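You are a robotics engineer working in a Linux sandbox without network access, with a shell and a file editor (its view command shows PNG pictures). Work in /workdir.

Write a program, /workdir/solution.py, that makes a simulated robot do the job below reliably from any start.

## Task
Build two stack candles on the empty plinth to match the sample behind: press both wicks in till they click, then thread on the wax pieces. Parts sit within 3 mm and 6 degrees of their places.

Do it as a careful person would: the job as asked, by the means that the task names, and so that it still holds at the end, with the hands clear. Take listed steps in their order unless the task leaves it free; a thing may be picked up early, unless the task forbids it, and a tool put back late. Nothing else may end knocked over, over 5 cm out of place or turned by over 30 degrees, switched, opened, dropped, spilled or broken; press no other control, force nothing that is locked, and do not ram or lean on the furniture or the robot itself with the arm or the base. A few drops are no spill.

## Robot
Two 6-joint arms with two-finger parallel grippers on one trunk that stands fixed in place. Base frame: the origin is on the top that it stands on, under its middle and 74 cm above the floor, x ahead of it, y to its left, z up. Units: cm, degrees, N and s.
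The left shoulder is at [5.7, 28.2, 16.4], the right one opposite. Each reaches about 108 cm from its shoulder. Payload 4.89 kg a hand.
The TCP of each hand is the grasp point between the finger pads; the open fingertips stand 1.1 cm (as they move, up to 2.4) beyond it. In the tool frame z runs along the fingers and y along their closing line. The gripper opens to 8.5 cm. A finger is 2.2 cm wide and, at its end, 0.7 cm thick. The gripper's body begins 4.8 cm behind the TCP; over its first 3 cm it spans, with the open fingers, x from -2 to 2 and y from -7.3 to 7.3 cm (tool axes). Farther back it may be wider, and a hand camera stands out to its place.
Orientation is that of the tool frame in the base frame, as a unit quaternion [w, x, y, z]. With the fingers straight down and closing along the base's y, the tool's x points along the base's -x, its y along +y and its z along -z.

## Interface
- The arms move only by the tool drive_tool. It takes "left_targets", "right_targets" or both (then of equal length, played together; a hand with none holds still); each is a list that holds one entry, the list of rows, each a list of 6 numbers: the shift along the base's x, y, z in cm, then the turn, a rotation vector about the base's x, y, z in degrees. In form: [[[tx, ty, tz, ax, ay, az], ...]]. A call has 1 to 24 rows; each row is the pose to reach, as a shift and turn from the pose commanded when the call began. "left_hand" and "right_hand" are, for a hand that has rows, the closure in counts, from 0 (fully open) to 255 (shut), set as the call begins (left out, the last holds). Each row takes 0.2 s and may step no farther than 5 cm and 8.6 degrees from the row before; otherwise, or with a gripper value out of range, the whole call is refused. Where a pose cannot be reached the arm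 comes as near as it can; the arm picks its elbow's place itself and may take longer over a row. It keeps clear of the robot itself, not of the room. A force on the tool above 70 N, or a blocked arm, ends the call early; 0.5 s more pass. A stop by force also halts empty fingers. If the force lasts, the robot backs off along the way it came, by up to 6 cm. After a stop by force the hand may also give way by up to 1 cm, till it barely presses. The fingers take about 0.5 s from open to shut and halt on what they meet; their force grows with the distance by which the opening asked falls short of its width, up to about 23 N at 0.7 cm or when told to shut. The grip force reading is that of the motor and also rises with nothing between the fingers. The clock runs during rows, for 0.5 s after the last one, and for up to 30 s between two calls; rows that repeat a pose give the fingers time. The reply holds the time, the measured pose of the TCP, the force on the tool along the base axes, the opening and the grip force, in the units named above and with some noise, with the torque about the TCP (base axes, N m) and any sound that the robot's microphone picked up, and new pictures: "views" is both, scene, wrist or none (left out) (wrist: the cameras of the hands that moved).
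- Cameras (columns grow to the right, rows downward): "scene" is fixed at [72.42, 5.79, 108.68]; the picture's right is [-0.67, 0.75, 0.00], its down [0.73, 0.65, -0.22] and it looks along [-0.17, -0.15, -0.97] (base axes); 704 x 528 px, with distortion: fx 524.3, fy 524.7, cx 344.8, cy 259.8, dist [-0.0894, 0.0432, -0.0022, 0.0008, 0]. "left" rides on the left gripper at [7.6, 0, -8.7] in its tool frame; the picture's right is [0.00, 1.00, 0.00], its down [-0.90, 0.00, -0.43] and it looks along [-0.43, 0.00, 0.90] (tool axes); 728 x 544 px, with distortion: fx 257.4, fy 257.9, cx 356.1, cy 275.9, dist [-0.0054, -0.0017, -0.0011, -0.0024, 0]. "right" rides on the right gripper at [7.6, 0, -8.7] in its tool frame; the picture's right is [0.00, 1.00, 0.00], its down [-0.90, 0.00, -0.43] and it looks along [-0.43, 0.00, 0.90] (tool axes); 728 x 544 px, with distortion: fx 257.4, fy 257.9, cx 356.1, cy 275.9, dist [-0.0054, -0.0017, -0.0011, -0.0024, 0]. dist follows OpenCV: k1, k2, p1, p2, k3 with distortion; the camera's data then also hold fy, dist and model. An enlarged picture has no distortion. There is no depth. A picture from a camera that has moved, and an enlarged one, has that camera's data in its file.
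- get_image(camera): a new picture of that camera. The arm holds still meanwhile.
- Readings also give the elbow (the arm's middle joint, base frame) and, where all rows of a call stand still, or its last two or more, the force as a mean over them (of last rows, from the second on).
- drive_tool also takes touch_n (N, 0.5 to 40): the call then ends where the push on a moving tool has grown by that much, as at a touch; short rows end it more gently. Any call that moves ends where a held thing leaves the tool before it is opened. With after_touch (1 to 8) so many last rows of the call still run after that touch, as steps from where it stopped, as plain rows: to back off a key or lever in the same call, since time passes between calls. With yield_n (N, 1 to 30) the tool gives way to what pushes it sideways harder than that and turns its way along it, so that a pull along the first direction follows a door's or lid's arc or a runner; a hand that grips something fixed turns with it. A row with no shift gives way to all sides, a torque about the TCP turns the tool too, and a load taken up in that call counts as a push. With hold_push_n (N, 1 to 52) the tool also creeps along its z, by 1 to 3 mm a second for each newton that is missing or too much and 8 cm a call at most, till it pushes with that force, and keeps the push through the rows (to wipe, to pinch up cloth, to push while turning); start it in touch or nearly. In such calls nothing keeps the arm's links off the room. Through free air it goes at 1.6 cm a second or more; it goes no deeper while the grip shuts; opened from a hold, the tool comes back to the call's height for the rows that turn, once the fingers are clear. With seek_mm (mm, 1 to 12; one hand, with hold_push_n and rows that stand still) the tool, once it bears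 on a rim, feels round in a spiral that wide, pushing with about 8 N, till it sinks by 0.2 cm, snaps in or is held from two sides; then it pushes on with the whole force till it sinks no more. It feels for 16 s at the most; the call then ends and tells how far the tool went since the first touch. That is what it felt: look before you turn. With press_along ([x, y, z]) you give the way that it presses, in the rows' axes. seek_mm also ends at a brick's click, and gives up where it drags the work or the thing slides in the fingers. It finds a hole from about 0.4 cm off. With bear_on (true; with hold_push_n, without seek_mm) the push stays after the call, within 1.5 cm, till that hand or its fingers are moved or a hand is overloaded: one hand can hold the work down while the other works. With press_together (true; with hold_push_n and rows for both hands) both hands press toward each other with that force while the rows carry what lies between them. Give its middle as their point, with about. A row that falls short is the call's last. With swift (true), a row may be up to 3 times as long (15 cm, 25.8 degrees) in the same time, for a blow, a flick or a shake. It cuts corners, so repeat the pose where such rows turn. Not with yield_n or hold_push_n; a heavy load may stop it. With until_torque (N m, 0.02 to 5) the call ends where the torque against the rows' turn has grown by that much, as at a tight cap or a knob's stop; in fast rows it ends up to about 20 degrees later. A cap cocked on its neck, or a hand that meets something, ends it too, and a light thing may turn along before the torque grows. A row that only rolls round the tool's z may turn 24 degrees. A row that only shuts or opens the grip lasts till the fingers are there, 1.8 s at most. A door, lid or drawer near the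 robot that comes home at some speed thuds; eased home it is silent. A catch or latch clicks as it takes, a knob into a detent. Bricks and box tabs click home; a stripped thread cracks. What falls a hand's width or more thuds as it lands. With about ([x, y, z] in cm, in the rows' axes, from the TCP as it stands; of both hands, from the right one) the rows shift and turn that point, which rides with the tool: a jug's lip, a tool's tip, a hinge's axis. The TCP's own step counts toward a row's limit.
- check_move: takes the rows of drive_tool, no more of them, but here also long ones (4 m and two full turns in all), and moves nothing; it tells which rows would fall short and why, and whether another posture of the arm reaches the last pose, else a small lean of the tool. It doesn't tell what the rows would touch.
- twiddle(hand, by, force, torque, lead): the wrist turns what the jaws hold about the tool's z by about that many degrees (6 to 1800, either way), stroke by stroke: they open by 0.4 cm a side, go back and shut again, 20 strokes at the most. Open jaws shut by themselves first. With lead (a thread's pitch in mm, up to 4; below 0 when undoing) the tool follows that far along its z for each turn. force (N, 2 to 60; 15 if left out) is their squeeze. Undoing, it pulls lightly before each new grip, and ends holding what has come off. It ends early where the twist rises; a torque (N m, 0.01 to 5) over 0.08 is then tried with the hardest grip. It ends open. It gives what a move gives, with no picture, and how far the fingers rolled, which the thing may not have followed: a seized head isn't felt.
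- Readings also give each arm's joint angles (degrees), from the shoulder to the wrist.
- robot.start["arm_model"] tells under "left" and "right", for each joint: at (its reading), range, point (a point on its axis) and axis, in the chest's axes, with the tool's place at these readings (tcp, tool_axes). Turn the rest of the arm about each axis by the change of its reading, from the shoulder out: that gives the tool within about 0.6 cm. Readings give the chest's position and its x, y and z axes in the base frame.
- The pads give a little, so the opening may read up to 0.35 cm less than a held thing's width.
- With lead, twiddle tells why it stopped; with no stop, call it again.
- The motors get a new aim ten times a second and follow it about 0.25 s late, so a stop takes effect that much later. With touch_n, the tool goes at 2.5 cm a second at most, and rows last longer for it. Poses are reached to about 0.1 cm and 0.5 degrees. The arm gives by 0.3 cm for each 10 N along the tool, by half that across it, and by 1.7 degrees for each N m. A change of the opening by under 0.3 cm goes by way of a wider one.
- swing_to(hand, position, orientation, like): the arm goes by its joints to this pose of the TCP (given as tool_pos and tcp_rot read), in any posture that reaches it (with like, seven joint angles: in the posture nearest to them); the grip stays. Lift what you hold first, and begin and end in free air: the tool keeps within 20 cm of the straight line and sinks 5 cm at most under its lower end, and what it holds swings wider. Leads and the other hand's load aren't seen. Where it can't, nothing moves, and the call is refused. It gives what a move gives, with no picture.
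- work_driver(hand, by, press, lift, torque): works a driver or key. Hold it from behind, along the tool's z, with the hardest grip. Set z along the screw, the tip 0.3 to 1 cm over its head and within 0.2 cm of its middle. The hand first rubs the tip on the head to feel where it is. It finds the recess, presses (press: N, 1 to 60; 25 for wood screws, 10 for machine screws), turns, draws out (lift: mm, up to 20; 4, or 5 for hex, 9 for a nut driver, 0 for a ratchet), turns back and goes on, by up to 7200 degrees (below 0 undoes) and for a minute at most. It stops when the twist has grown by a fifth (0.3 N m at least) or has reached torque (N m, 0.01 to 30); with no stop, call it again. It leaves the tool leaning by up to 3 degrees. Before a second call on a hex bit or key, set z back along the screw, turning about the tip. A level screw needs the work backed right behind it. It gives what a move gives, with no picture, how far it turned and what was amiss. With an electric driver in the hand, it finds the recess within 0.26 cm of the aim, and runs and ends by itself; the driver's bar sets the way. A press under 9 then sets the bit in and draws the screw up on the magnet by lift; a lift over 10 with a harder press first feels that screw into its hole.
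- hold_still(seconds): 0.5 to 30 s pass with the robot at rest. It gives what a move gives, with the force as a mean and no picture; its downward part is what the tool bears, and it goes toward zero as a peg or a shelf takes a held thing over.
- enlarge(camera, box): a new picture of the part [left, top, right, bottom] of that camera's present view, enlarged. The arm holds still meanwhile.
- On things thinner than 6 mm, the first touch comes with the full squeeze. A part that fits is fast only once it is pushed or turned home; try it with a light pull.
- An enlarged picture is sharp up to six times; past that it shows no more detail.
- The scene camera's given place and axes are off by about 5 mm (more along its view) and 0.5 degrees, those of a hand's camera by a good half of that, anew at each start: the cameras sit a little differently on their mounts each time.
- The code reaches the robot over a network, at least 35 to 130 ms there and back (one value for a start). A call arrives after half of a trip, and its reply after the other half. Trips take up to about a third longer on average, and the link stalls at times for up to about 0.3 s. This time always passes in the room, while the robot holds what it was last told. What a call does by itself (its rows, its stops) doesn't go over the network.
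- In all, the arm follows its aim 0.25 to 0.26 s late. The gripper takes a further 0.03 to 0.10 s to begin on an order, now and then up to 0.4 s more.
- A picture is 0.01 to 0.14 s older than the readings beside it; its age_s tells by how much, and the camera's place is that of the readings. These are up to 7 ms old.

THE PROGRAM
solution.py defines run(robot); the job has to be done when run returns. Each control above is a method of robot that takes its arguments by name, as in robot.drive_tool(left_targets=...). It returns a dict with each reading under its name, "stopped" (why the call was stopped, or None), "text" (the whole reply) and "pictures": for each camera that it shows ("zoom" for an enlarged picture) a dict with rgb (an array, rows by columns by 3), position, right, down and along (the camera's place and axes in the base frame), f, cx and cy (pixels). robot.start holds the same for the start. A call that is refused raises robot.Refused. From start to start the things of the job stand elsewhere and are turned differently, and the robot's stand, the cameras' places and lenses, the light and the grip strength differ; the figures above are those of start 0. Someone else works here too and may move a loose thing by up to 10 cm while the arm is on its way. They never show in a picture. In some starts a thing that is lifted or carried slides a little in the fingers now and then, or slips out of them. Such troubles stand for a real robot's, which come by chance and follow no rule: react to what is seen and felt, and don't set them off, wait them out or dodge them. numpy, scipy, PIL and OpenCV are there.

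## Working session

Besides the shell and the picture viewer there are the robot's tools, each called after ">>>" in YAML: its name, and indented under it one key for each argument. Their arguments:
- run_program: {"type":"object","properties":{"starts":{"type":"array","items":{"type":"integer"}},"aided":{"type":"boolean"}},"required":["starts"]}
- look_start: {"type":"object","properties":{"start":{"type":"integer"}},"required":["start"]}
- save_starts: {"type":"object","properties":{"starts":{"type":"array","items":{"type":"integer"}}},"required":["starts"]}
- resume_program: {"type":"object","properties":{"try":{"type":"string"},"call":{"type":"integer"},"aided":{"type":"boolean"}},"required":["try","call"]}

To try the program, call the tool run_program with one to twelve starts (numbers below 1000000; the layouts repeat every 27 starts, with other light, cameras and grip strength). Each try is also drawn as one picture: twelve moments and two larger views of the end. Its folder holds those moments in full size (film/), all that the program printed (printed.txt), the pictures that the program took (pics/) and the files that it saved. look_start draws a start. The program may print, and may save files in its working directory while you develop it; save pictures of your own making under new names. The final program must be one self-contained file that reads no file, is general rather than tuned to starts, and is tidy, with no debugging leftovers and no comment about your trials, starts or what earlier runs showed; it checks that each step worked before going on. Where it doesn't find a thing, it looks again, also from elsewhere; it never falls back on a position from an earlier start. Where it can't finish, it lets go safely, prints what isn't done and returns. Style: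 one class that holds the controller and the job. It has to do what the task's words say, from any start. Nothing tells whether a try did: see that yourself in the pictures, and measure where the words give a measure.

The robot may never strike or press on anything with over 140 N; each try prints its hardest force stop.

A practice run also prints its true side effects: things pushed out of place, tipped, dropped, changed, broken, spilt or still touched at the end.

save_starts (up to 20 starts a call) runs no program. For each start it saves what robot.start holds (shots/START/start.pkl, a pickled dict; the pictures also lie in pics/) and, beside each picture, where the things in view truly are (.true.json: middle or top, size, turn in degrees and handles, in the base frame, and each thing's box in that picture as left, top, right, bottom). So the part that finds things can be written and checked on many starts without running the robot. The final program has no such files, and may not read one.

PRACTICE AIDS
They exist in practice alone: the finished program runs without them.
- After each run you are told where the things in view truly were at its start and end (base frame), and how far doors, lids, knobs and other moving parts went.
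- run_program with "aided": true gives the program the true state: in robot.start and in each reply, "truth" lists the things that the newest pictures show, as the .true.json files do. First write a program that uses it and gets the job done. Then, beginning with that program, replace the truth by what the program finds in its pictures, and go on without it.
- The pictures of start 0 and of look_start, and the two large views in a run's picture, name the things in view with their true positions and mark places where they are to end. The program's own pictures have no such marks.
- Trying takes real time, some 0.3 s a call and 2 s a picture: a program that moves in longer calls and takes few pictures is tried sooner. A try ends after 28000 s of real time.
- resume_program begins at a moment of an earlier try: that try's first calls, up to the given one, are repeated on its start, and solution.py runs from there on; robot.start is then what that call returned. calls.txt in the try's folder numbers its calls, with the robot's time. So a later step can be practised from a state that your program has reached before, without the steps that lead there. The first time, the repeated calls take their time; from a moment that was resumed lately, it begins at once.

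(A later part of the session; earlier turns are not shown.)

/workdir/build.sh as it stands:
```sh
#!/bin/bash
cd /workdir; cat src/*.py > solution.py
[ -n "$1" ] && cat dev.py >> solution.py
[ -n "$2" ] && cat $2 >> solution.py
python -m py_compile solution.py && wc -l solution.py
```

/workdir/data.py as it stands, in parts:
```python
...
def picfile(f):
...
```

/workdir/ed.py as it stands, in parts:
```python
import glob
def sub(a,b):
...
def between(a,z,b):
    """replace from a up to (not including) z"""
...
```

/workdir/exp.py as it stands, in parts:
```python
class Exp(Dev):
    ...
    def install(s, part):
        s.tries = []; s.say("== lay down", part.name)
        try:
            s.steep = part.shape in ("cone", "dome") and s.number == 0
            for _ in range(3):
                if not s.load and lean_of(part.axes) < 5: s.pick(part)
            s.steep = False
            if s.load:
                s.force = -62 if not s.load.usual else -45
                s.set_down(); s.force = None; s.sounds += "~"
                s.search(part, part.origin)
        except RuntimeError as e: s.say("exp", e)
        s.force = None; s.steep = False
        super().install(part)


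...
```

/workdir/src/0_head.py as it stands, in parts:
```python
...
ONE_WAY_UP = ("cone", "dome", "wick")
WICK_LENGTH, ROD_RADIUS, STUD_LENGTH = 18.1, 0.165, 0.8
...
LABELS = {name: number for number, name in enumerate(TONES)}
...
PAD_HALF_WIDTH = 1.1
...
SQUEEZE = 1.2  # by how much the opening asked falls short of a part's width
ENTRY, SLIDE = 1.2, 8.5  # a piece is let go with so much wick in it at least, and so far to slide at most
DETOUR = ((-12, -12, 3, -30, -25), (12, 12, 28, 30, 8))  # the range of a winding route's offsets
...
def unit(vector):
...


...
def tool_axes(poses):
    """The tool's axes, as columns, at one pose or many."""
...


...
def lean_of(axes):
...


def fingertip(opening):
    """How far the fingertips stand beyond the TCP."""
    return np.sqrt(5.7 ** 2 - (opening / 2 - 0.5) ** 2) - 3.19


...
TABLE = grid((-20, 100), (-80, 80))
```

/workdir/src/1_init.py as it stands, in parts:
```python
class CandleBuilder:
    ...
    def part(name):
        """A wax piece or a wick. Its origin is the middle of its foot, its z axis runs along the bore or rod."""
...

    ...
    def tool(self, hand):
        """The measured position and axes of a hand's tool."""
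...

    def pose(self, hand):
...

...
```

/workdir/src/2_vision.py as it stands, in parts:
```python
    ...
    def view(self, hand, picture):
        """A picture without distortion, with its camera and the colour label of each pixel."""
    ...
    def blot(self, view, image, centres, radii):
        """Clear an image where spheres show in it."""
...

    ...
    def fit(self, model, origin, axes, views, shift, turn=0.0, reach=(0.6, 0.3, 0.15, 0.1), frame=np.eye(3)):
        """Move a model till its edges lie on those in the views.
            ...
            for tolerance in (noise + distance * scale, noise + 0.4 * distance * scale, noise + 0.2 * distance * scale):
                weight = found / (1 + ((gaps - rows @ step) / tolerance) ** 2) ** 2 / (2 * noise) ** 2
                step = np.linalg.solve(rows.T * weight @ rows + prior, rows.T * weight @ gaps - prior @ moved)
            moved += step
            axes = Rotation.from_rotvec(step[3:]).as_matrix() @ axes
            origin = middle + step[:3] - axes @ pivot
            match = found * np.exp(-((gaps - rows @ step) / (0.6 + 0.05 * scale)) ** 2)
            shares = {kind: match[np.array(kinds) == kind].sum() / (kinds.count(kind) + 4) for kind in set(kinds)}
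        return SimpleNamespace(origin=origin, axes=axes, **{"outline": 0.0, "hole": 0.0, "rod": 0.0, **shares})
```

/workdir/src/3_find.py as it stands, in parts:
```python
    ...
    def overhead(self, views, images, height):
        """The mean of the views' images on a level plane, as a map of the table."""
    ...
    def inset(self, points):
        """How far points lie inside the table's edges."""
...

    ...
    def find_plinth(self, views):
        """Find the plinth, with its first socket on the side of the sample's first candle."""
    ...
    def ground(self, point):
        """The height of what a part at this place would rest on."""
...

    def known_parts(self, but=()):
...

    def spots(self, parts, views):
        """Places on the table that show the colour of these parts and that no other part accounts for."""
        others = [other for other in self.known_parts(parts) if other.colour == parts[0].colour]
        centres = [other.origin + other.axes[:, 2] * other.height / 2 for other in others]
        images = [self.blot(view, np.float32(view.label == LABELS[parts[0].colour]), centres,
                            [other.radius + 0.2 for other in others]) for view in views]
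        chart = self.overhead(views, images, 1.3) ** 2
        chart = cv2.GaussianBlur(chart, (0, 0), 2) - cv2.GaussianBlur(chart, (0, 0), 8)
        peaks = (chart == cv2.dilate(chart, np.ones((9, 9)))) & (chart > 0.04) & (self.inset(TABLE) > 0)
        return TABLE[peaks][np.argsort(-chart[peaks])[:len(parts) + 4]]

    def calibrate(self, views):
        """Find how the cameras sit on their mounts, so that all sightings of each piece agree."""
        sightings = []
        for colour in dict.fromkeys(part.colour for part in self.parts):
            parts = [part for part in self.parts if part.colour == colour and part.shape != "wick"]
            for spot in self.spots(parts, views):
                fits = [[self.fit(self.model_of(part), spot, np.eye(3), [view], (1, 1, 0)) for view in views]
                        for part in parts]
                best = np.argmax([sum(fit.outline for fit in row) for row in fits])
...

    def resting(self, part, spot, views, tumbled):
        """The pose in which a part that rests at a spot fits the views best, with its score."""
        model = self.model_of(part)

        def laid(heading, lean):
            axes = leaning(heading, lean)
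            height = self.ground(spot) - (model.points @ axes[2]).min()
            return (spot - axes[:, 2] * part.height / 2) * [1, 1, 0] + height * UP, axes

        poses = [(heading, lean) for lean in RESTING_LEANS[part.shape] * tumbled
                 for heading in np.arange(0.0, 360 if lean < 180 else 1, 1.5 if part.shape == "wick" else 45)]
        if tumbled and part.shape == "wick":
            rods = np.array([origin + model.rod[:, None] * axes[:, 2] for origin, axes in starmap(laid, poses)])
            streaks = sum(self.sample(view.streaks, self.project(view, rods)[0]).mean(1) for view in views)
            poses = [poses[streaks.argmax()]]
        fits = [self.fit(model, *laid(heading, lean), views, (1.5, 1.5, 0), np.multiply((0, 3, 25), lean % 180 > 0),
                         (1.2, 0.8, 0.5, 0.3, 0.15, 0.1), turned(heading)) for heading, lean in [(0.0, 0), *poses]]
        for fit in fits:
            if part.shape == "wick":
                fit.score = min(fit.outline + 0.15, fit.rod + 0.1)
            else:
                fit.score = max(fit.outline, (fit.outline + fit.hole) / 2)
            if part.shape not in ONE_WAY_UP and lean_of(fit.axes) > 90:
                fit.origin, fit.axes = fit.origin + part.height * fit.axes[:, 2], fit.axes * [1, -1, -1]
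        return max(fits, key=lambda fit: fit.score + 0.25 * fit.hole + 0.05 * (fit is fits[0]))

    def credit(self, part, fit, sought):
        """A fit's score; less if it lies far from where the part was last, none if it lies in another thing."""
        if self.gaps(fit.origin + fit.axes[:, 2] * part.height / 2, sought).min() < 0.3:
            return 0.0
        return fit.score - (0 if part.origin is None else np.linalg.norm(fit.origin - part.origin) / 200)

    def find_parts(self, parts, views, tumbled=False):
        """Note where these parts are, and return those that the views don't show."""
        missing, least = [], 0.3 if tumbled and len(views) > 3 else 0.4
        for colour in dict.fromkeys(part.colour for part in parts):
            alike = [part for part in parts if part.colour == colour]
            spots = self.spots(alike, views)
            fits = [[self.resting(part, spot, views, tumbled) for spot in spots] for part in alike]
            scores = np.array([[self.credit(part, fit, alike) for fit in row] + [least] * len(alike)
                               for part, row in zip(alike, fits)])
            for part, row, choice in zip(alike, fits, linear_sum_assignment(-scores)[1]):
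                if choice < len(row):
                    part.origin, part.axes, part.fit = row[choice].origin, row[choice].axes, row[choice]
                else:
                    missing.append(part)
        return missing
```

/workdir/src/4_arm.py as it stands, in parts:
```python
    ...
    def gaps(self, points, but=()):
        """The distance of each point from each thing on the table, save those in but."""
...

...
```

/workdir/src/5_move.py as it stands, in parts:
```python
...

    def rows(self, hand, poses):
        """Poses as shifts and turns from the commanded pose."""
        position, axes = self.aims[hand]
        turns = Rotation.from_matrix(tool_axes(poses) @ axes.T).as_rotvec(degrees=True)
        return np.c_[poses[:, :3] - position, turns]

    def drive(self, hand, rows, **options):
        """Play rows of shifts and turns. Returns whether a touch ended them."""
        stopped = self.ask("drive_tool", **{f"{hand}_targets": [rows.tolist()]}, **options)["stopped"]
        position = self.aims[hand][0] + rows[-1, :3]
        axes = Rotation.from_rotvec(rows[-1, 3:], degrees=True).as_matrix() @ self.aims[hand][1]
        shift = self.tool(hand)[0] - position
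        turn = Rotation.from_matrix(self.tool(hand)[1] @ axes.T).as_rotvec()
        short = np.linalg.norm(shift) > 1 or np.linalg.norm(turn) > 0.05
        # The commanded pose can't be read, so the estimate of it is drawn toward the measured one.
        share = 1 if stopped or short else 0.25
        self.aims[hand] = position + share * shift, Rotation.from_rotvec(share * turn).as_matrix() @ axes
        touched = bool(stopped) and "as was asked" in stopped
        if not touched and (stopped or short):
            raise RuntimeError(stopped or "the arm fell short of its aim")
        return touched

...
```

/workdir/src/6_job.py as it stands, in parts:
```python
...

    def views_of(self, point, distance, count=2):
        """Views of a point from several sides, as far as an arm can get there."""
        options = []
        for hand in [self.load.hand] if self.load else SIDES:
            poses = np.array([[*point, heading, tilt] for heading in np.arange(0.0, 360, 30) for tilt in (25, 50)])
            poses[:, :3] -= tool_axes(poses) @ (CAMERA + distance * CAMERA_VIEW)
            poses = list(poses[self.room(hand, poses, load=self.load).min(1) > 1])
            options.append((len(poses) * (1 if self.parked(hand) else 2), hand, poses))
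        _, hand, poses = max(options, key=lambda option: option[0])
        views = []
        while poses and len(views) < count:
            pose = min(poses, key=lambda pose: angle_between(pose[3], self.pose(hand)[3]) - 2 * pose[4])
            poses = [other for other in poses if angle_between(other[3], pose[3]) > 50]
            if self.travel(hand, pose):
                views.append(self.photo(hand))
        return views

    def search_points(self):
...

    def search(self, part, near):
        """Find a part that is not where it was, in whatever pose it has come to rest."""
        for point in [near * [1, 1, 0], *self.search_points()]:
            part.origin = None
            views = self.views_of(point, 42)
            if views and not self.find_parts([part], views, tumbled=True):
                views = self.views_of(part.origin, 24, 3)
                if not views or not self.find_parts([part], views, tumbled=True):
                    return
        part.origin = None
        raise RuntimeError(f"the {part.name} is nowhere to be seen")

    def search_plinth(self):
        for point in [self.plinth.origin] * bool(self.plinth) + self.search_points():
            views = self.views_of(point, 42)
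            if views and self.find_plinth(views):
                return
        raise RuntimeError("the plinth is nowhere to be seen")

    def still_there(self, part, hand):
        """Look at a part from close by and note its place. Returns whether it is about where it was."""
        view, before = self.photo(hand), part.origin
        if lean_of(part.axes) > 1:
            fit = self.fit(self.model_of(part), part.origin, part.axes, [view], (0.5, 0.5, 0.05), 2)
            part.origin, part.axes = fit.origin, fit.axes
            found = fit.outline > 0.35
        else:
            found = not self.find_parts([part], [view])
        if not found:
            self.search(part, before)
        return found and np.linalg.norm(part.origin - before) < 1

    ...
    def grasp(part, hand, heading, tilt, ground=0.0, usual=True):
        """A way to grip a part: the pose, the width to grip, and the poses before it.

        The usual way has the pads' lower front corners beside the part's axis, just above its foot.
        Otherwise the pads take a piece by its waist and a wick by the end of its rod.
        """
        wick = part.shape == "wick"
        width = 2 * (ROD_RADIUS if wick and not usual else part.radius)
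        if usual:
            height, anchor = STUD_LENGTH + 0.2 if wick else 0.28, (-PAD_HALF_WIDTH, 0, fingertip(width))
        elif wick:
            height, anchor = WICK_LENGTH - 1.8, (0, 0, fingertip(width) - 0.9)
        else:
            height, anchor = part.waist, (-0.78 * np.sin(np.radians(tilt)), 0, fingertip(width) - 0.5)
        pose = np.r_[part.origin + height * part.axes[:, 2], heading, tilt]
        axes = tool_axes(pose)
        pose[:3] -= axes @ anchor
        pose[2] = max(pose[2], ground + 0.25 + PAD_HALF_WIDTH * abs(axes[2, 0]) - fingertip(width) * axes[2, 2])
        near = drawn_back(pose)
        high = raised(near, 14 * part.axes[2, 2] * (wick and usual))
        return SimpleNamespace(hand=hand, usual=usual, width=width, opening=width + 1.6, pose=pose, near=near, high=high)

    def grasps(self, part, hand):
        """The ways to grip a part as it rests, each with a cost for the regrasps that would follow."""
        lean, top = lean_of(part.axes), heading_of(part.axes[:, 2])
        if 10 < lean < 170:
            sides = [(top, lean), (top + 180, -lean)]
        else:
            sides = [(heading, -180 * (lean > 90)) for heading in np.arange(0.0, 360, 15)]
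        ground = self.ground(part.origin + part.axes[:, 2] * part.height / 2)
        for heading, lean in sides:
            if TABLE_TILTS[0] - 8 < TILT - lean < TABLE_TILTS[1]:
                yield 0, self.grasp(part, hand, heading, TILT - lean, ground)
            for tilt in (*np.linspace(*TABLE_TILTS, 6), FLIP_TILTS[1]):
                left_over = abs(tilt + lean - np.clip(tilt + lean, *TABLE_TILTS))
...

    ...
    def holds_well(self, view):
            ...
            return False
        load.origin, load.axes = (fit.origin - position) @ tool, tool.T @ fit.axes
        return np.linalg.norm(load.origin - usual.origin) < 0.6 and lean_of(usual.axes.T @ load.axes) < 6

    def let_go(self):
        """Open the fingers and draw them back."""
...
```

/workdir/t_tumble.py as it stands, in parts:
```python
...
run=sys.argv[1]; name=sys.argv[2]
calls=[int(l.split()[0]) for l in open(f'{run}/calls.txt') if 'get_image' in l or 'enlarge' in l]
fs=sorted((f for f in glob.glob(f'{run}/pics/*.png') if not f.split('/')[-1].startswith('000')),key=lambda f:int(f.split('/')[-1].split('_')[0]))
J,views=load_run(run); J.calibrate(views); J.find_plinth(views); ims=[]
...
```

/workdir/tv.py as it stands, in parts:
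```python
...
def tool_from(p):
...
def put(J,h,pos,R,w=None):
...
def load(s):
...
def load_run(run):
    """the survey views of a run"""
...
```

```bash
cd /workdir && grep -h "check" runs/029_start1[27]/log.txt | grep -o "\(left\|right\) hand\|joint [0-9]* at its end" | paste - - | sort | uniq -c; awk -F'[][|]' '$2>=1248 && $2<=1300' runs/029_start17/log.txt | grep -v check| cut -c1-170; grep -E "^ *12(5[0-9]|6[0-2]) " runs/029_start17/calls.txt | cut -c1-200; grep -h " hold " runs/02[5689]_*/log.txt | grep -v "r 0.[1-9]" | grep -o " h [0-9.]*" | sort | uniq -c | awk '{printf "%s:%s ",$3,$1}'; python - <<'E'
import pickle
s=pickle.load(open('/workdir/shots/0/start.pkl','rb'))
m=s['arm_model']; print(str(m['right'])[:1200])
E
python t_pics.py runs/029_start17 690 715 | cut -c1-300
```

```text
    294 joint 6 at its end	left hand
     95 joint 6 at its end	right hand
     80 left hand	joint 6 at its end
      1 left hand	left hand
    185 right hand	joint 6 at its end
[1248|1635]  found [44.7 11.   0. ] err [ 0.02 -0.01  0.  ] tilt 0.0/0 score 0.54
[1248|1635]  grasp [44.7 11.   0. ] left True [180.  50.] room 4.2
[1256|1648]  look True moved [ 0.24  0.12 -0.  ] err [ 0.25  0.11 -0.  ] tilt 0.0/0 score 0.75
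[1260|1658]  search [45.  11.1 -0. ]
[1275|1674]  found [44.1 11.2 -0. ] err [ 0.19  0.14 -0.  ] tilt 0.0/0 score 0.53
[1275|1674]  grasp [44.1 11.2 -0. ] left True [210.  50.] room 4.2
[1279|1681]  look True moved [-0.04  0.05  0.  ] err [ 0.15  0.18 -0.  ] tilt 0.0/0 score 0.82
[1283|1690]  search [44.1 11.3 -0. ]
[1298|1706]  found [43.6 11.1 -0. ] err [ 0.09  0.09 -0.  ] tilt 0.0/0 score 0.56
[1298|1706]  grasp [43.6 11.1 -0. ] left True [150.  50.] room 4.2
1250 1640.9 s drive_tool
1251 1641.9 s drive_tool
1252 1641.9 s check_move
1253 1642.8 s drive_tool
1254 1647.4 s drive_tool
1255 1648.2 s drive_tool
1256 1648.2 s get_image
1257 1652.7 s drive_tool
1258 1654.5 s drive_tool
1259 1656.3 s drive_tool
1260 1657.7 s drive_tool
1261 1657.8 s check_move
1262 1660.4 s drive_tool
0.10:1 0.14:2 0.16:1 0.26:2 0.39:1 0.40:1 0.41:1 0.43:1 0.58:1 0.62:1 0.63:1 0.65:1 0.66:3 0.67:3 0.68:2 0.69:1 0.70:2 0.71:4 0.72:4 0.73:15 0.74:7 0.75:11 0.76:12 0.77:12 0.78:16 0.79:8 0.80:7 0.81:10 0.82:7 0.83:8 0.84:8 0.85:7 0.87:1 0.88:1 {'at': [2.17, 6.76, 0.0, 85.26, 92.02, 90.0, 2.17], 'range': [[-170.0, 170.0], [-95.0, 112.0], [0.0, 0.0], [2.0, 164.0], [-66.0, 273.0], [-170.0, 170.0], [-175.0, 175.0]], 'point': [[6.0, -42.0, 0.0], [5.48, -28.21, 0.0], [5.48, -28.21, 0.0], [10.97, -41.11, 42.21], [50.12, -39.63, 40.83], [49.64, -26.94, 40.83], [59.63, -26.56, 30.83]], 'axis': [[0.0, 0.0, 1.0], [-0.0379, 0.9993, 0.0], [0.0, 0.0, 0.0], [-0.0379, 0.9993, 0.0], [0.0379, -0.9993, 0.0], [-0.9993, -0.0379, 0.0], [0.0, 0.0001, -1.0]], 'slides': [False, False, False, False, False, False, False], 'tcp': [59.63, -26.56, 16.62], 'tool_axes': [[-1.0, 0.0, 0.0], [0.0, 1.0, 0.0001], [0.0, 0.0001, -1.0]]}
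229 229 [(701, 'runs/029_start17/pics/754_left.png'), (704, 'runs/029_start17/pics/757_left.png'), (707, 'runs/029_start17/pics/760_left.png'), (711, 'runs/029_start17/pics/764_left.png'), (715, 'runs/029_start17/pics/768_left.png')]
```

View /workdir/pics/a.png

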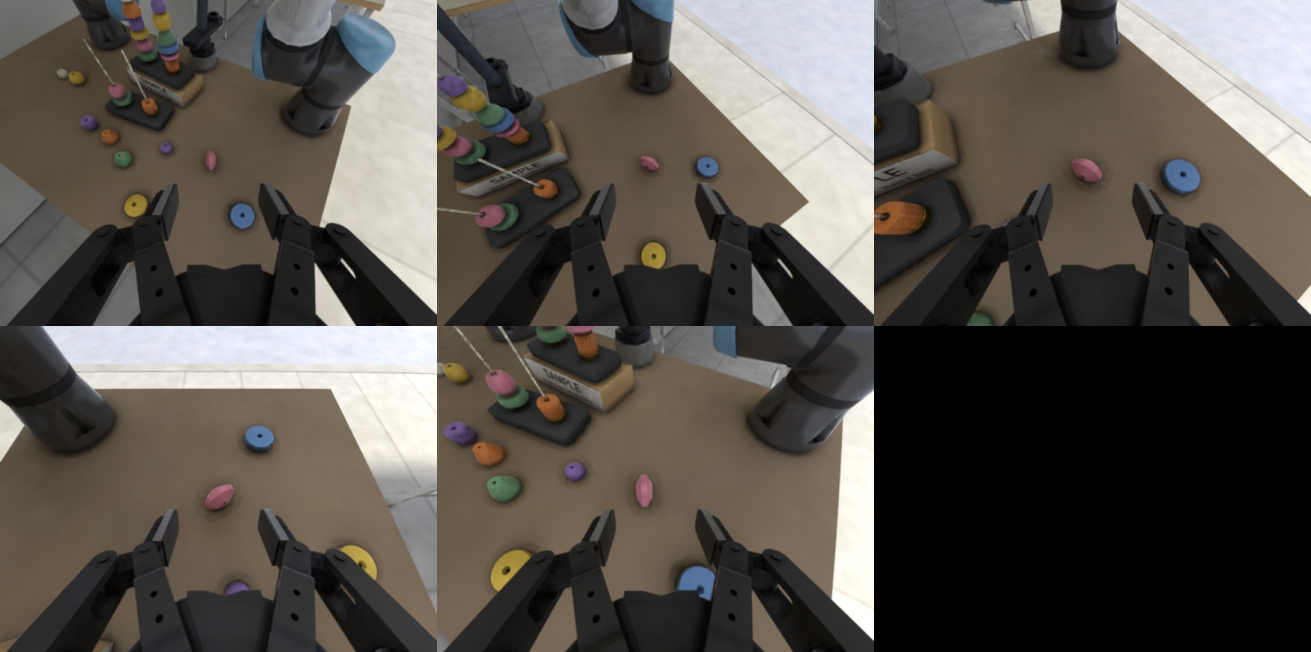

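```bash
cd /workdir && python - <<'E'
from ed import *
# check_move: unwrap
between('    def rows(self, hand, poses):','    def drive(','''    def rows(self, hand, poses):
        """Poses as shifts and turns from the commanded pose. The turns run on past half a lap."""
        position, axes = self.aims[hand]
        turns = Rotation.from_matrix(tool_axes(poses) @ axes.T).as_rotvec(degrees=True)
        for before, turn in zip(turns, turns[1:]):
            if np.linalg.norm(turn - before) > 180:
                turn -= 360 * unit(turn)
        return np.c_[poses[:, :3] - position, turns]

''')
between('    def spots(self, parts, views):','    def calibrate','''    def hiding(self, view, parts):
        """A copy of a view in which these parts count as out of sight."""
        free = self.blot(view, view.free.copy(), map(middle_of, parts), [part.radius + 0.3 for part in parts])
        return SimpleNamespace(**{**vars(view), "free": free})

    def spots(self, parts, views, near=0, within=np.inf):
        """Places on the table that show the colour of these parts."""
        chart = self.overhead(views, [view.label == LABELS[parts[0].colour] for view in views], 1.3) ** 2
        chart = cv2.GaussianBlur(chart, (0, 0), 2) - cv2.GaussianBlur(chart, (0, 0), 8)
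        peaks = (chart == cv2.dilate(chart, np.ones((9, 9)))) & (chart > 0.04)
        peaks &= (self.inset(TABLE) > 0) & (np.linalg.norm(TABLE - near, axis=2) < within)
        return TABLE[peaks][np.argsort(-chart[peaks])[:len(parts) + 4]]

''')
between('    def credit(self, part, fit, sought):','            for part, row, choice in zip(alike','''    def find_parts(self, parts, views, tumbled=False, **area):
        """Note where these parts are, and return those that the views don't show."""
        missing, least = [], 0.3 if tumbled and len(views) > 3 else 0.4
        for colour in dict.fromkeys(part.colour for part in parts):
            alike = [part for part in parts if part.colour == colour]
            others = [other for other in self.known_parts(alike) if other.colour == colour]
            masked = [self.hiding(view, others) for view in views]
            spots = self.spots(alike, masked, **area)
            fits = [[self.resting(part, spot, masked, tumbled) for spot in spots] for part in alike]
            scores = np.array([[fit.score * (self.gaps(middle_of(fit), alike).min() > 0.3) for fit in row]
                               + [least] * len(alike) for row in fits])
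''')
sub('''        for fit in fits:
            if part.shape == "wick":
                fit.score = min(fit.outline + 0.15, fit.rod + 0.1)
''','''        for fit in fits:
            fit.height = part.height
            if part.shape == "wick":
                fit.score = min(fit.outline + 0.15, fit.rod + 0.1)
''')
sub('''        return max(fits, key=lambda fit: fit.score + 0.25 * fit.hole + 0.05 * (fit is fits[0]))''',
    '''        return max(fits, key=lambda fit: fit.score + 0.4 * (fit.hole - 0.3) * ("hole" in fit.sought))''')
sub('''        return SimpleNamespace(origin=origin, axes=axes, **{"outline": 0.0, "hole": 0.0, "rod": 0.0, **shares})''',
    '''        return SimpleNamespace(origin=origin, axes=axes, sought=set(shares),
                               **{kind: shares.get(kind, 0.0) for kind in ("outline", "hole", "rod")})''')
sub('''def fingertip(opening):''','''def middle_of(part):
    return part.origin + part.axes[:, 2] * part.height / 2


def fingertip(opening):''')
s=open('src/6_job.py').read().replace('self.ground(part.origin + part.axes[:, 2] * part.height / 2)','self.ground(middle_of(part))'); open('src/6_job.py','w').write(s)
between('        for point in [near * [1, 1, 0], *self.search_points()]:','    def search_plinth','''        for point in [near * [1, 1, 0], *self.search_points()]:
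            part.origin = None
            views = self.views_of(point, 42)
            if views and not self.find_parts([part], views, True, near=point, within=45):
                views = self.views_of(part.origin, 24, 3, (25, 50, 68))
                if not views or not self.find_parts([part], views, True, near=part.origin, within=8):
                    return
        part.origin = None
        raise RuntimeError(f"the {part.name} is nowhere to be seen")

''')
sub("def views_of(self, point, distance, count=2):","def views_of(self, point, distance, count=2, tilts=(25, 50)):")
sub("for tilt in (25, 50)])","for tilt in tilts])")
sub("found = not self.find_parts([part], [view])","found = not self.find_parts([part], [view], near=before, within=14)")
sub("height, anchor = STUD_LENGTH + 0.2 if wick else 0.28, (-PAD_HALF_WIDTH, 0, fingertip(width))",
    "height, anchor = STUD_LENGTH + 0.2 if wick else 0.28, (-PAD_HALF_WIDTH - 0.1, 0, fingertip(width) - 0.12)")
sub('''        load.origin, load.axes = (fit.origin - position) @ tool, tool.T @ fit.axes
        return np.linalg.norm(load.origin - usual.origin) < 0.6 and lean_of(usual.axes.T @ load.axes) < 6''',
'''        load.origin, load.axes = (fit.origin - position) @ tool, tool.T @ fit.axes
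        if max(fit.hole, fit.rod) < 0.5 and len(self.tries) < 8:
            return False
        return np.linalg.norm(load.origin - usual.origin) < 0.6 and lean_of(usual.axes.T @ load.axes) < 6''')
sub("ENTRY, SLIDE = 1.2, 8.5","ENTRY, SLIDE = 1.2, 5.0")
E
grep -h " hold " runs/02[5689]_*/log.txt | grep -v "r 0.00" | grep -o " r [0-9.]*" | sort | uniq -c | awk '{printf "%s:%s ",$3,$1}'; echo
python t_find.py "range(27,54)" | cut -c1-200 | grep -E "!|\['|wick" ; python t_tumble.py runs/029_start17 "pink ball" 492:509 551:567 620:638;  python t_tumble.py runs/028_start16 "cream dome" 313:324 338:355 406:422 436:450
```

```text
0.49:1 0.64:1 0.70:1 0.72:5 0.73:10 0.74:4 0.75:11 0.76:9 
27 [29. -9.] 90 [63. 35.] sample 0.64 plinth 1.32 0.27 0.83 [-0.27  0.06] 0 !purple drum [-0.4 -0.5 -0. ] 0.63 [] [] [0.39 0.52 0.05]
34 [29. 10.] 90 [62. 34.] sample 0.59 [ 0.1 -0.6] -1 plinth 1.28 0.39 0.89 [ 0.05 -0.09] -180 ['wick'] [] [0.16 0.3  0.05]
wick [0.54 0.68 0.77]; green disc [0.54 0.59 0.64]; pink ball [0.69 0.72 0.85]; yellow spindle [0.64 0.67 0.72]; purple drum [0.58 0.6  0.64]; orange cone [0.57 0.61 0.7 ]; cream dome [0.71 0.78 0.85]
492:509 2 [35.84 27.79  1.21] lean 59 o 0.74 h 0.45
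492:509 3 [36.88 28.06  2.07] lean 89 o 0.46 h 0.00
551:567 2 [35.9  26.26  2.07] lean 89 o 0.69 h 0.00
551:567 3 [34.79 26.14  1.3 ] lean 62 o 0.42 h 0.38
620:638 2 [35.19 24.15  1.26] lean 61 o 0.75 h 0.59
620:638 3 [35.17 24.2   1.31] lean 63 o 0.51 h 0.58
313:324 2 [ 17.29 -22.27   2.  ] lean 180 o 0.66 h 0.52
313:324 2 [ 17.23 -22.24   2.  ] lean 180 o 0.54 h 0.54
338:355 2 [40.58 -4.8   2.  ] lean 180 o 0.69 h 0.39
338:355 3 [40.38 -4.77  2.  ] lean 180 o 0.54 h 0.42
406:422 2 [40.68  5.49  2.  ] lean 180 o 0.64 h 0.53
406:422 3 [40.65  5.42  2.  ] lean 180 o 0.69 h 0.75
436:450 2 [42.49  2.97  2.  ] lean 180 o 0.72 h 0.46
436:450 3 [42.52  2.94  2.  ] lean 180 o 0.68 h 0.76
```

```bash
cd /workdir && python t_tumble.py runs/029_start17 "pink ball" 492:509 551:567 620:638 >/dev/null
```

```text
(no output)
```

View /workdir/pics/a.png

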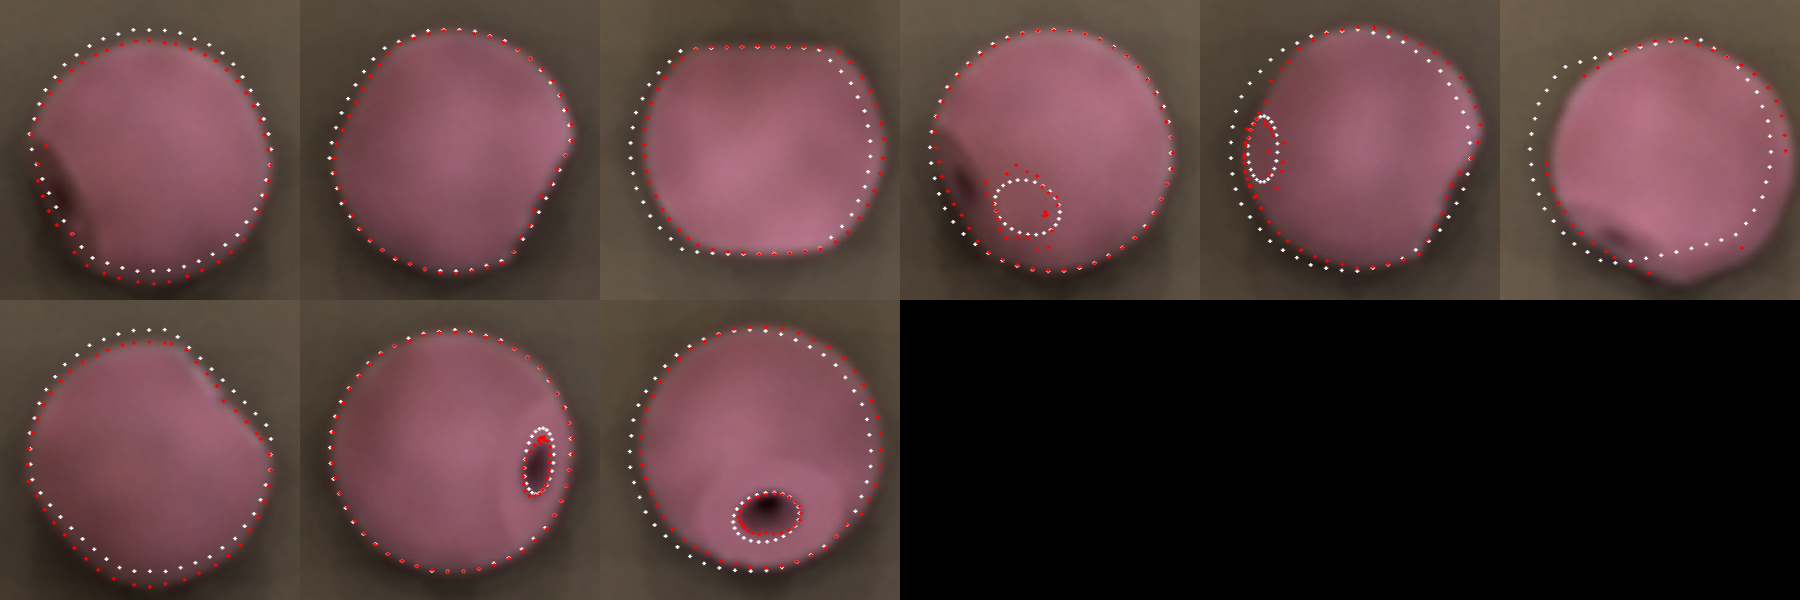

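```bash
cd /workdir && python - <<'E'
from ed import *
between('        for fit in fits:\n            fit.height = part.height','    def find_parts','''
        def likeness(fit):
            alone = [self.fit(model, fit.origin, fit.axes, [view], 0.3, 0, (0.4, 0.2, 0.1)) for view in views]
            return sum(one.outline + one.rod + 0.4 * (one.hole - 0.5) * ("hole" in one.sought) for one in alone)

        fit = max(fits, key=likeness) if tumbled else fits[0]
        if part.shape not in ONE_WAY_UP and lean_of(fit.axes) > 90:
            fit.origin, fit.axes = fit.origin + part.height * fit.axes[:, 2], fit.axes * [1, -1, -1]
        if self.gaps(fit.origin + fit.axes[:, 2] * part.height / 2, sought).min() < 0.3:
            fit.score = 0.0
        elif part.shape == "wick":
            fit.score = min(fit.outline + 0.15, fit.rod + 0.1)
        else:
            fit.score = max(fit.outline, (fit.outline + fit.hole) / 2)
        return fit

''')
sub("def resting(self, part, spot, views, tumbled):\n        \"\"\"The pose in which a part that rests at a spot fits the views best, with its score.\"\"\"",
    "def resting(self, part, spot, views, tumbled, sought):\n        \"\"\"The pose in which a part at a spot fits the views best, with a score: none if it lies in another thing.\"\"\"")
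sub("self.resting(part, spot, masked, tumbled) for","self.resting(part, spot, masked, tumbled, alike) for")
sub('''            scores = np.array([[fit.score * (self.gaps(middle_of(fit), alike).min() > 0.3) for fit in row]
                               + [least] * len(alike) for row in fits])
''','''            scores = np.array([[fit.score for fit in row] + [least] * len(alike) for row in fits])
''')
sub("if max(fit.hole, fit.rod) < 0.5 and len(self.tries) < 8:","if fit.hole < 0.5 and fit.rod < 0.3 and len(self.tries) < 8:")
E
time python t_tumble.py runs/029_start17 "pink ball" 492:509 551:567 620:638;  python t_tumble.py runs/028_start16 "cream dome" 313:324 338:355 406:422 436:450; python t_find.py "[34]" | head -1
cat > t_tumble2.py <<'E'
# all searches of a dev run, against the logged truth tilt
from tv import *
for run in sys.argv[1:]:
    calls=[int(l.split()[0]) for l in open(f'{run}/calls.txt') if 'get_image' in l or 'enlarge' in l]
    fs=sorted((f for f in glob.glob(f'{run}/pics/*.png') if not f.split('/')[-1].startswith('000')),key=lambda f:int(f.split('/')[-1].split('_')[0]))
    J,views=load_run(run); J.calibrate(views); J.find_plinth(views); out=[]
    for l in open(f'{run}/log.txt'):
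        n=int(l[1:].split('|')[0])
        if '== ' in l: name=l.split('== ')[1].replace('lay down ','').strip().rstrip(' 01')
        if ' search [' in l: a=n
        if ' found ' in l and 'tilt' in l:
            V=[]
            for c,f in zip(calls,fs):
                if a<c<=n and 'zoom' not in f:
                    h=f[:-4].split('_')[-1]; p=picfile(f); put(J,h,*tool_from(p),5); V.append(J.view(h,p))
            part=[p for p in J.parts if p.name==name][0]
            num=lambda s:np.array(s.split(']')[0].split(),float); at=num(l.split('found [')[1])-num(l.split('err [')[1])
            m=J.find_parts([part],V[2:] or V,True,near=at,within=8)
            out.append(f"{name} {'missing' if m else '%.0f'%lean_of(part.axes)}/{l.split('/')[1].split()[0]}"); part.origin=None
    print(run,'; '.join(out))
E
python t_tumble2.py runs/029_start17 & python t_tumble2.py runs/029_start12; wait
```

```text
492:509 2 [35.84 24.63  2.1 ] lean 90 o 0.74 h 0.00
492:509 3 [36.8  28.13  2.05] lean 88 o 0.46 h 0.00
551:567 2 [35.75 26.36  2.08] lean 89 o 0.68 h 0.00
551:567 3 [35.89 26.38  2.03] lean 88 o 0.42 h 0.00
620:638 2 [35.19 24.15  1.26] lean 61 o 0.75 h 0.59
620:638 3 [35.17 24.2   1.31] lean 63 o 0.51 h 0.58
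313:324 2 [ 17.29 -22.27   2.  ] lean 180 o 0.66 h 0.52
313:324 2 [ 17.23 -22.24   2.  ] lean 180 o 0.54 h 0.54
338:355 2 [40.58 -4.8   2.  ] lean 180 o 0.69 h 0.39
338:355 3 [40.38 -4.77  2.  ] lean 180 o 0.54 h 0.42
406:422 2 [ 6.64 57.81  1.71] lean 100 o 0.41 h 0.31
406:422 3 [40.65  5.42  2.  ] lean 180 o 0.69 h 0.75
436:450 2 [42.49  2.97  2.  ] lean 180 o 0.72 h 0.46
436:450 3 [42.52  2.94  2.  ] lean 180 o 0.68 h 0.76
34 [29. 10.] 90 [62. 34.] sample 0.59 [ 0.1 -0.6] -1 plinth 1.28 0.39 0.89 [ 0.05 -0.09] -180 ['wick'] [] [0.16 0.3  0.05]
runs/029_start12 wick 96/96; wick 97/96; orange drum 90/90; green disc 89/90; green disc 0/171; pink ball 90/95; pink ball 0/180; pink spindle 89/90; yellow spindle 89/90; yellow spindle 0/0; blue disc 89/90; green cone 118/119; green cone 0/0; purple drum 89/90; purple drum 0/0; yellow ball 85/95; orange cone 0/0; purple dome 180/180; purple dome 0/0; cream dome 0/0
runs/029_start17 wick 94/96; wick 95/96; orange drum 90/90; orange drum 0/180; green disc 90/90; pink ball 88/95; pink ball 88/95; pink ball 63/116; pink spindle missing/90; pink spindle 89/90; yellow spindle 88/90; blue disc 86/90; green cone 118/119; green cone 0/0; purple drum 89/90; yellow ball 90/95; yellow ball 0/180; orange cone 0/0; purple dome 180/180; purple dome 0/0; purple dome 0/0; purple dome 0/0; cream dome 0/0
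real	0m5.933s
user	0m5.999s
sys	0m0.219s
```

```bash
cd /workdir && python - <<'E'
from ed import *
sub('''            fit.score = min(fit.outline + 0.15, fit.rod + 0.1)
        else:
            fit.score = max(fit.outline, (fit.outline + fit.hole) / 2)''','''            fit.score = max(min(one.outline + 0.15, one.rod + 0.1) for one in fits)
        else:
            fit.score = max(max(one.outline, (one.outline + one.hole) / 2) for one in fits)''')
E
python t_tumble.py runs/028_start16 "cream dome" 406:422; ./build.sh dev
```

```text
406:422 2 [41.06  5.58  0.  ] lean 0 o 0.40 h 0.00
406:422 3 [40.65  5.42  2.  ] lean 180 o 0.69 h 0.75
1341 solution.py
```

>>> run_program:
  starts: [10,11,13,15,18,22]
  aided: true

```text
start 10: the program ran to its end; ended at 544 s after 369 calls; force stops 0; side effects: none; picture: runs/030_start10/film.png
truly, at the start (base frame, cm): candle plinth middle [26.7, -10.6, 1.0], turned 94.0 degrees; green wax disc middle [51.4, -41.6, 0.8], turned -102.0 degrees; pink wax ball middle [18.1, 17.0, 1.7], turned 166.0 degrees; yellow wax spindle middle [43.3, 6.0, 1.2], turned 32.0 degrees; purple wax drum middle [32.1, -29.7, 1.4], turned -85.0 degrees; orange wax cone middle [40.3, -14.5, 1.4], turned -13.0 degrees; cream wax dome middle [51.1, -7.1, 1.0], turned -51.0 degrees; orange wax drum middle [40.4, -27.3, 1.4], turned 43.0 degrees; pink wax spindle middle [32.3, -37.3, 1.2], turned -44.0 degrees; blue wax disc middle [41.3, 33.5, 0.8], turned -31.0 degrees; green wax cone middle [52.4, 1.0, 1.4], turned 71.0 degrees; yellow wax ball middle [34.5, -6.4, 1.7], turned 169.0 degrees; purple wax dome middle [45.0, 15.1, 1.0], turned 128.0 degrees; brass footed wick middle [21.6, -36.0, 9.1], turned 113.0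 degrees; brass footed wick middle [31.6, 6.5, 9.1], turned 92.0 degrees
truly, at the end (base frame, cm): candle plinth middle [26.7, -10.6, 1.0], turned 94.0 degrees; green wax disc middle [27.0, -15.5, 3.7], turned 172.0 degrees; pink wax ball middle [27.0, -15.6, 6.2], turned 170.0 degrees; yellow wax spindle middle [27.0, -15.6, 9.1], turned 39.0 degrees; purple wax drum middle [26.9, -15.6, 11.7], turned -110.0 degrees; orange wax cone middle [27.0, -15.5, 14.5], turned -7.0 degrees; cream wax dome middle [27.0, -15.6, 16.9], turned -70.0 degrees; orange wax drum middle [26.3, -5.6, 4.3], turned 11.0 degrees; pink wax spindle middle [26.4, -5.6, 6.9], turned -42.0 degrees; blue wax disc middle [26.3, -5.6, 8.9], turned -20.0 degrees; green wax cone middle [26.3, -5.5, 11.1], turned 77.0 degrees; yellow wax ball middle [26.4, -5.5, 14.2], turned 158.0 degrees; purple wax dome middle [26.3, -5.5, 16.9], turned 129.0 degrees; brass footed wick middle [27.0, -15.6, 10.3], turned 83.0 degrees; brass footed wick middle [26.3, -5.6, 10.3], turned 93.0 degrees
green disc: stopped in row 3 (left hand): the held thing left the tool; the commanded pose is now the measured one
Candle 1: done
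Candle 2: done
|s.|s.|Mps.|XS.|.|S.|.|ps.|.|.|.|.|.|. 369 calls 544 s 826 real

start 11: the program ran to its end; ended at 489 s after 336 calls; force stops 0; side effects: none; picture: runs/030_start11/film.png
truly, at the start (base frame, cm): candle plinth middle [44.4, -8.9, 1.0], turned 64.0 degrees; green wax disc middle [47.1, -21.4, 0.8], turned 33.0 degrees; pink wax ball middle [52.5, 25.4, 1.7], turned -94.0 degrees; yellow wax spindle middle [61.2, 6.4, 1.2], turned -139.0 degrees; purple wax drum middle [34.6, -32.3, 1.4], turned -65.0 degrees; orange wax cone middle [54.6, 10.0, 1.4], turned -26.0 degrees; cream wax dome middle [55.3, -0.2, 1.0], turned -91.0 degrees; orange wax drum middle [54.4, -9.6, 1.4], turned -17.0 degrees; pink wax spindle middle [56.2, -48.1, 1.2], turned 99.0 degrees; blue wax disc middle [19.9, 15.4, 0.8], turned -113.0 degrees; green wax cone middle [30.9, -46.1, 1.4], turned -18.0 degrees; yellow wax ball middle [56.1, -22.0, 1.7], turned -169.0 degrees; purple wax dome middle [37.0, 28.9, 1.0], turned 163.0 degrees; brass footed wick middle [46.7, -28.2, 9.1], turned 86.0 degrees; brass footed wick middle [29.0, 6.7, 9.1], turned 153.0 degrees; finished sample middle [33.2, -9.0, 12.2], turned 64.0 degrees
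truly, at the end (base frame, cm): candle plinth middle [44.4, -8.9, 1.0], turned 64.0 degrees; green wax disc middle [42.3, -13.3, 3.7], turned 93.0 degrees; pink wax ball middle [42.2, -13.5, 6.2], turned -74.0 degrees; yellow wax spindle middle [42.2, -13.3, 9.1], turned -138.0 degrees; purple wax drum middle [42.3, -13.4, 11.7], turned -67.0 degrees; orange wax cone middle [42.3, -13.4, 14.5], turned -24.0 degrees; cream wax dome middle [42.3, -13.4, 16.9], turned -121.0 degrees; orange wax drum middle [46.5, -4.4, 4.3], turned -14.0 degrees; pink wax spindle middle [46.5, -4.3, 6.9], turned 89.0 degrees; blue wax disc middle [46.5, -4.4, 8.9], turned -144.0 degrees; green wax cone middle [46.6, -4.4, 11.1], turned -18.0 degrees; yellow wax ball middle [46.7, -4.4, 14.2], turned -159.0 degrees; purple wax dome middle [46.6, -4.4, 16.9], turned 165.0 degrees; brass footed wick middle [42.2, -13.4, 10.3], turned 146.0 degrees; brass footed wick middle [46.6, -4.4, 10.3], turned 48.0 degrees
Candle 1: done
Candle 2: done
|s.|s.|.|.|.|.|.|.|.|.|.|.|.|. 336 calls 489 s 797 real

start 13: the program ran to its end; ended at 510 s after 346 calls; force stops 0; side effects: none; picture: runs/030_start13/film.png
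truly, at the start (base frame, cm): candle plinth middle [31.0, 5.5, 1.0], turned 81.0 degrees; green wax disc middle [34.9, -28.9, 0.8], turned -167.0 degrees; pink wax ball middle [58.2, 39.3, 1.7], turned 2.0 degrees; yellow wax spindle middle [51.9, 20.9, 1.2], turned -172.0 degrees; purple wax drum middle [44.1, -14.1, 1.4], turned -129.0 degrees; orange wax cone middle [56.0, -1.1, 1.4], turned -111.0 degrees; cream wax dome middle [53.8, -32.4, 1.0], turned 51.0 degrees; orange wax drum middle [41.5, 35.0, 1.4], turned -7.0 degrees; pink wax spindle middle [45.3, -28.5, 1.2], turned -158.0 degrees; blue wax disc middle [24.9, 31.1, 0.8], turned 62.0 degrees; green wax cone middle [53.8, -19.4, 1.4], turned 48.0 degrees; yellow wax ball middle [46.9, 13.1, 1.7], turned 81.0 degrees; purple wax dome middle [45.5, -3.4, 1.0], turned -105.0 degrees; brass footed wick middle [37.4, -16.2, 9.1], turned 91.0 degrees; brass footed wick middle [23.6, 22.0, 9.1], turned 69.0 degrees
truly, at the end (base frame, cm): candle plinth middle [31.0, 5.5, 1.0], turned 81.0 degrees; green wax disc middle [30.3, 0.6, 3.7], turned -172.0 degrees; pink wax ball middle [30.3, 0.6, 6.2], turned 2.0 degrees; yellow wax spindle middle [30.3, 0.6, 9.1], turned 168.0 degrees; purple wax drum middle [30.3, 0.5, 11.7], turned -136.0 degrees; orange wax cone middle [30.3, 0.5, 14.5], turned -103.0 degrees; cream wax dome middle [30.3, 0.6, 16.9], turned 57.0 degrees; orange wax drum middle [31.9, 10.5, 4.3], turned -15.0 degrees; pink wax spindle middle [31.7, 10.5, 6.9], turned -153.0 degrees; blue wax disc middle [31.9, 10.5, 8.9], turned 67.0 degrees; green wax cone middle [31.9, 10.5, 11.1], turned 58.0 degrees; yellow wax ball middle [31.9, 10.5, 14.2], turned 100.0 degrees; purple wax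 dome middle [31.8, 10.4, 16.9], turned -105.0 degrees; brass footed wick middle [31.8, 10.5, 10.3], turned 121.0 degrees; brass footed wick middle [30.2, 0.6, 10.3], turned 68.0 degrees
Candle 1: done
Candle 2: done
|s.|s.|.|.|.|.|.|.|M.|.|.|.|.|. 346 calls 510 s 808 real

start 15: the program ran to its end; ended at 477 s after 332 calls; force stops 0; side effects: none; picture: runs/030_start15/film.png
truly, at the start (base frame, cm): candle plinth middle [26.7, -17.9, 1.0], turned 74.0 degrees; green wax disc middle [45.6, -42.0, 0.8], turned -132.0 degrees; pink wax ball middle [26.8, 0.6, 1.7], turned -25.0 degrees; yellow wax spindle middle [50.5, 0.7, 1.2], turned 126.0 degrees; purple wax drum middle [55.4, -53.7, 1.4], turned -25.0 degrees; orange wax cone middle [38.4, -7.9, 1.4], turned -128.0 degrees; cream wax dome middle [44.8, -23.5, 1.0], turned 93.0 degrees; orange wax drum middle [36.0, -24.3, 1.4], turned 64.0 degrees; pink wax spindle middle [45.4, -32.7, 1.2], turned -3.0 degrees; blue wax disc middle [43.1, 16.8, 0.8], turned -14.0 degrees; green wax cone middle [48.0, -11.2, 1.4], turned -31.0 degrees; yellow wax ball middle [40.8, -53.5, 1.7], turned 52.0 degrees; purple wax dome middle [35.8, 15.5, 1.0], turned 150.0 degrees; brass footed wick middle [20.8, -33.9, 9.1], turned 108.0 degrees; brass footed wick middle [36.9, 5.6, 9.1], turned 78.0 degrees; finished sample middle [19.2, 3.4, 12.2], turned 91.0 degrees
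truly, at the end (base frame, cm): candle plinth middle [26.7, -17.9, 1.0], turned 74.0 degrees; green wax disc middle [25.4, -22.6, 3.7], turned -127.0 degrees; pink wax ball middle [25.4, -22.7, 6.2], turned -48.0 degrees; yellow wax spindle middle [25.4, -22.6, 9.1], turned 132.0 degrees; purple wax drum middle [25.4, -22.7, 11.7], turned -35.0 degrees; orange wax cone middle [25.4, -22.6, 14.5], turned -162.0 degrees; cream wax dome middle [25.4, -22.7, 16.9], turned 93.0 degrees; orange wax drum middle [28.0, -13.1, 4.3], turned 66.0 degrees; pink wax spindle middle [28.1, -13.1, 6.9], turned -8.0 degrees; blue wax disc middle [28.0, -13.1, 8.9], turned -1.0 degrees; green wax cone middle [28.1, -13.1, 11.1], turned -37.0 degrees; yellow wax ball middle [28.1, -13.1, 14.2], turned 60.0 degrees; purple wax dome middle [28.0, -13.0, 16.9], turned 143.0 degrees; brass footed wick middle [25.3, -22.7, 10.3], turned 93.0 degrees; brass footed wick middle [28.0, -13.1, 10.3], turned 108.0 degrees
Candle 1: done
Candle 2: done
|s.|s.|.|M.|.|.|.|.|.|.|.|.|.|. 332 calls 477 s 725 real

start 18: the program ran to its end; ended at 564 s after 364 calls; force stops 0; side effects: none; picture: runs/030_start18/film.png
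truly, at the start (base frame, cm): candle plinth middle [35.3, -2.0, 1.0], turned 97.0 degrees; green wax disc middle [57.6, -26.9, 0.8], turned 82.0 degrees; pink wax ball middle [55.6, 35.3, 1.7], turned 90.0 degrees; yellow wax spindle middle [48.5, 22.8, 1.2], turned -98.0 degrees; purple wax drum middle [50.4, -3.6, 1.4], turned -92.0 degrees; orange wax cone middle [33.7, 40.5, 1.4], turned 107.0 degrees; cream wax dome middle [50.9, -11.3, 1.0], turned 26.0 degrees; orange wax drum middle [53.7, 45.6, 1.4], turned 89.0 degrees; pink wax spindle middle [48.2, -38.2, 1.2], turned -88.0 degrees; blue wax disc middle [38.0, 22.6, 0.8], turned -33.0 degrees; green wax cone middle [39.5, -30.1, 1.4], turned -167.0 degrees; yellow wax ball middle [46.7, 3.6, 1.7], turned -55.0 degrees; purple wax dome middle [45.5, 11.3, 1.0], turned -69.0 degrees; brass footed wick middle [29.8, -16.7, 9.1], turned 62.0 degrees; brass footed wick middle [27.8, 23.6, 9.1], turned 86.0 degrees
truly, at the end (base frame, cm): candle plinth middle [35.3, -2.0, 1.0], turned 97.0 degrees; green wax disc middle [36.0, -6.9, 3.7], turned 24.0 degrees; pink wax ball middle [35.9, -7.0, 6.2], turned 88.0 degrees; yellow wax spindle middle [35.9, -6.9, 9.1], turned -108.0 degrees; purple wax drum middle [36.0, -7.0, 11.7], turned -107.0 degrees; orange wax cone middle [35.9, -7.0, 14.5], turned 108.0 degrees; cream wax dome middle [35.9, -6.9, 16.9], turned 20.0 degrees; orange wax drum middle [34.6, 2.9, 4.3], turned 101.0 degrees; pink wax spindle middle [34.7, 3.0, 6.9], turned -94.0 degrees; blue wax disc middle [34.6, 3.0, 8.9], turned -36.0 degrees; green wax cone middle [34.6, 2.9, 11.1], turned -170.0 degrees; yellow wax ball middle [34.7, 3.0, 14.2], turned -47.0 degrees; purple wax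 dome middle [34.6, 3.0, 16.9], turned -64.0 degrees; brass footed wick middle [34.6, 3.0, 10.3], turned 124.0 degrees; brass footed wick middle [35.9, -7.0, 10.3], turned 85.0 degrees
Candle 1: done
Candle 2: done
|s.|s.|D.S.|.|.|M.|.|.|ps.|.|.|.|.|. 364 calls 564 s 891 real

start 22: the program ran to its end; ended at 467 s after 326 calls; force stops 0; side effects: none; picture: runs/030_start22/film.png
truly, at the start (base frame, cm): candle plinth middle [15.4, 11.6, 1.0], turned 44.0 degrees; green wax disc middle [36.2, -3.3, 0.8], turned 66.0 degrees; pink wax ball middle [41.5, 9.6, 1.7], turned 159.0 degrees; yellow wax spindle middle [63.0, 18.2, 1.2], turned -98.0 degrees; purple wax drum middle [15.0, -8.5, 1.4], turned 101.0 degrees; orange wax cone middle [56.0, 31.9, 1.4], turned -77.0 degrees; cream wax dome middle [30.8, 1.9, 1.0], turned -16.0 degrees; orange wax drum middle [28.1, 19.2, 1.4], turned -46.0 degrees; pink wax spindle middle [23.2, -12.9, 1.2], turned 165.0 degrees; blue wax disc middle [48.6, 25.5, 0.8], turned -40.0 degrees; green wax cone middle [25.4, 6.6, 1.4], turned 98.0 degrees; yellow wax ball middle [18.1, -28.7, 1.7], turned -178.0 degrees; purple wax dome middle [35.5, 15.5, 1.0], turned 5.0 degrees; brass footed wick middle [19.6, -1.7, 9.1], turned 41.0 degrees; brass footed wick middle [38.1, 23.9, 9.1], turned 47.0 degrees
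truly, at the end (base frame, cm): candle plinth middle [15.4, 11.6, 1.0], turned 44.0 degrees; green wax disc middle [11.8, 8.1, 3.7], turned 62.0 degrees; pink wax ball middle [11.7, 8.2, 6.2], turned 163.0 degrees; yellow wax spindle middle [11.8, 8.1, 9.1], turned -80.0 degrees; purple wax drum middle [11.9, 8.1, 11.7], turned 89.0 degrees; orange wax cone middle [11.9, 8.1, 14.5], turned -78.0 degrees; cream wax dome middle [11.9, 8.1, 16.9], turned -11.0 degrees; orange wax drum middle [19.0, 15.0, 4.3], turned -42.0 degrees; pink wax spindle middle [19.1, 15.1, 6.9], turned 161.0 degrees; blue wax disc middle [19.1, 15.0, 8.9], turned -10.0 degrees; green wax cone middle [19.1, 15.0, 11.1], turned 99.0 degrees; yellow wax ball middle [19.0, 15.1, 14.2], turned 175.0 degrees; purple wax dome middle [19.1, 15.1, 16.9], turned -3.0 degrees; brass footed wick middle [19.0, 15.1, 10.3], turned 41.0 degrees; brass footed wick middle [11.8, 8.1, 10.3], turned 31.0 degrees
Candle 1: done
Candle 2: done
|s.|s.|.|.|.|.|.|.|.|.|.|.|.|. 326 calls 466 s 751 real
```

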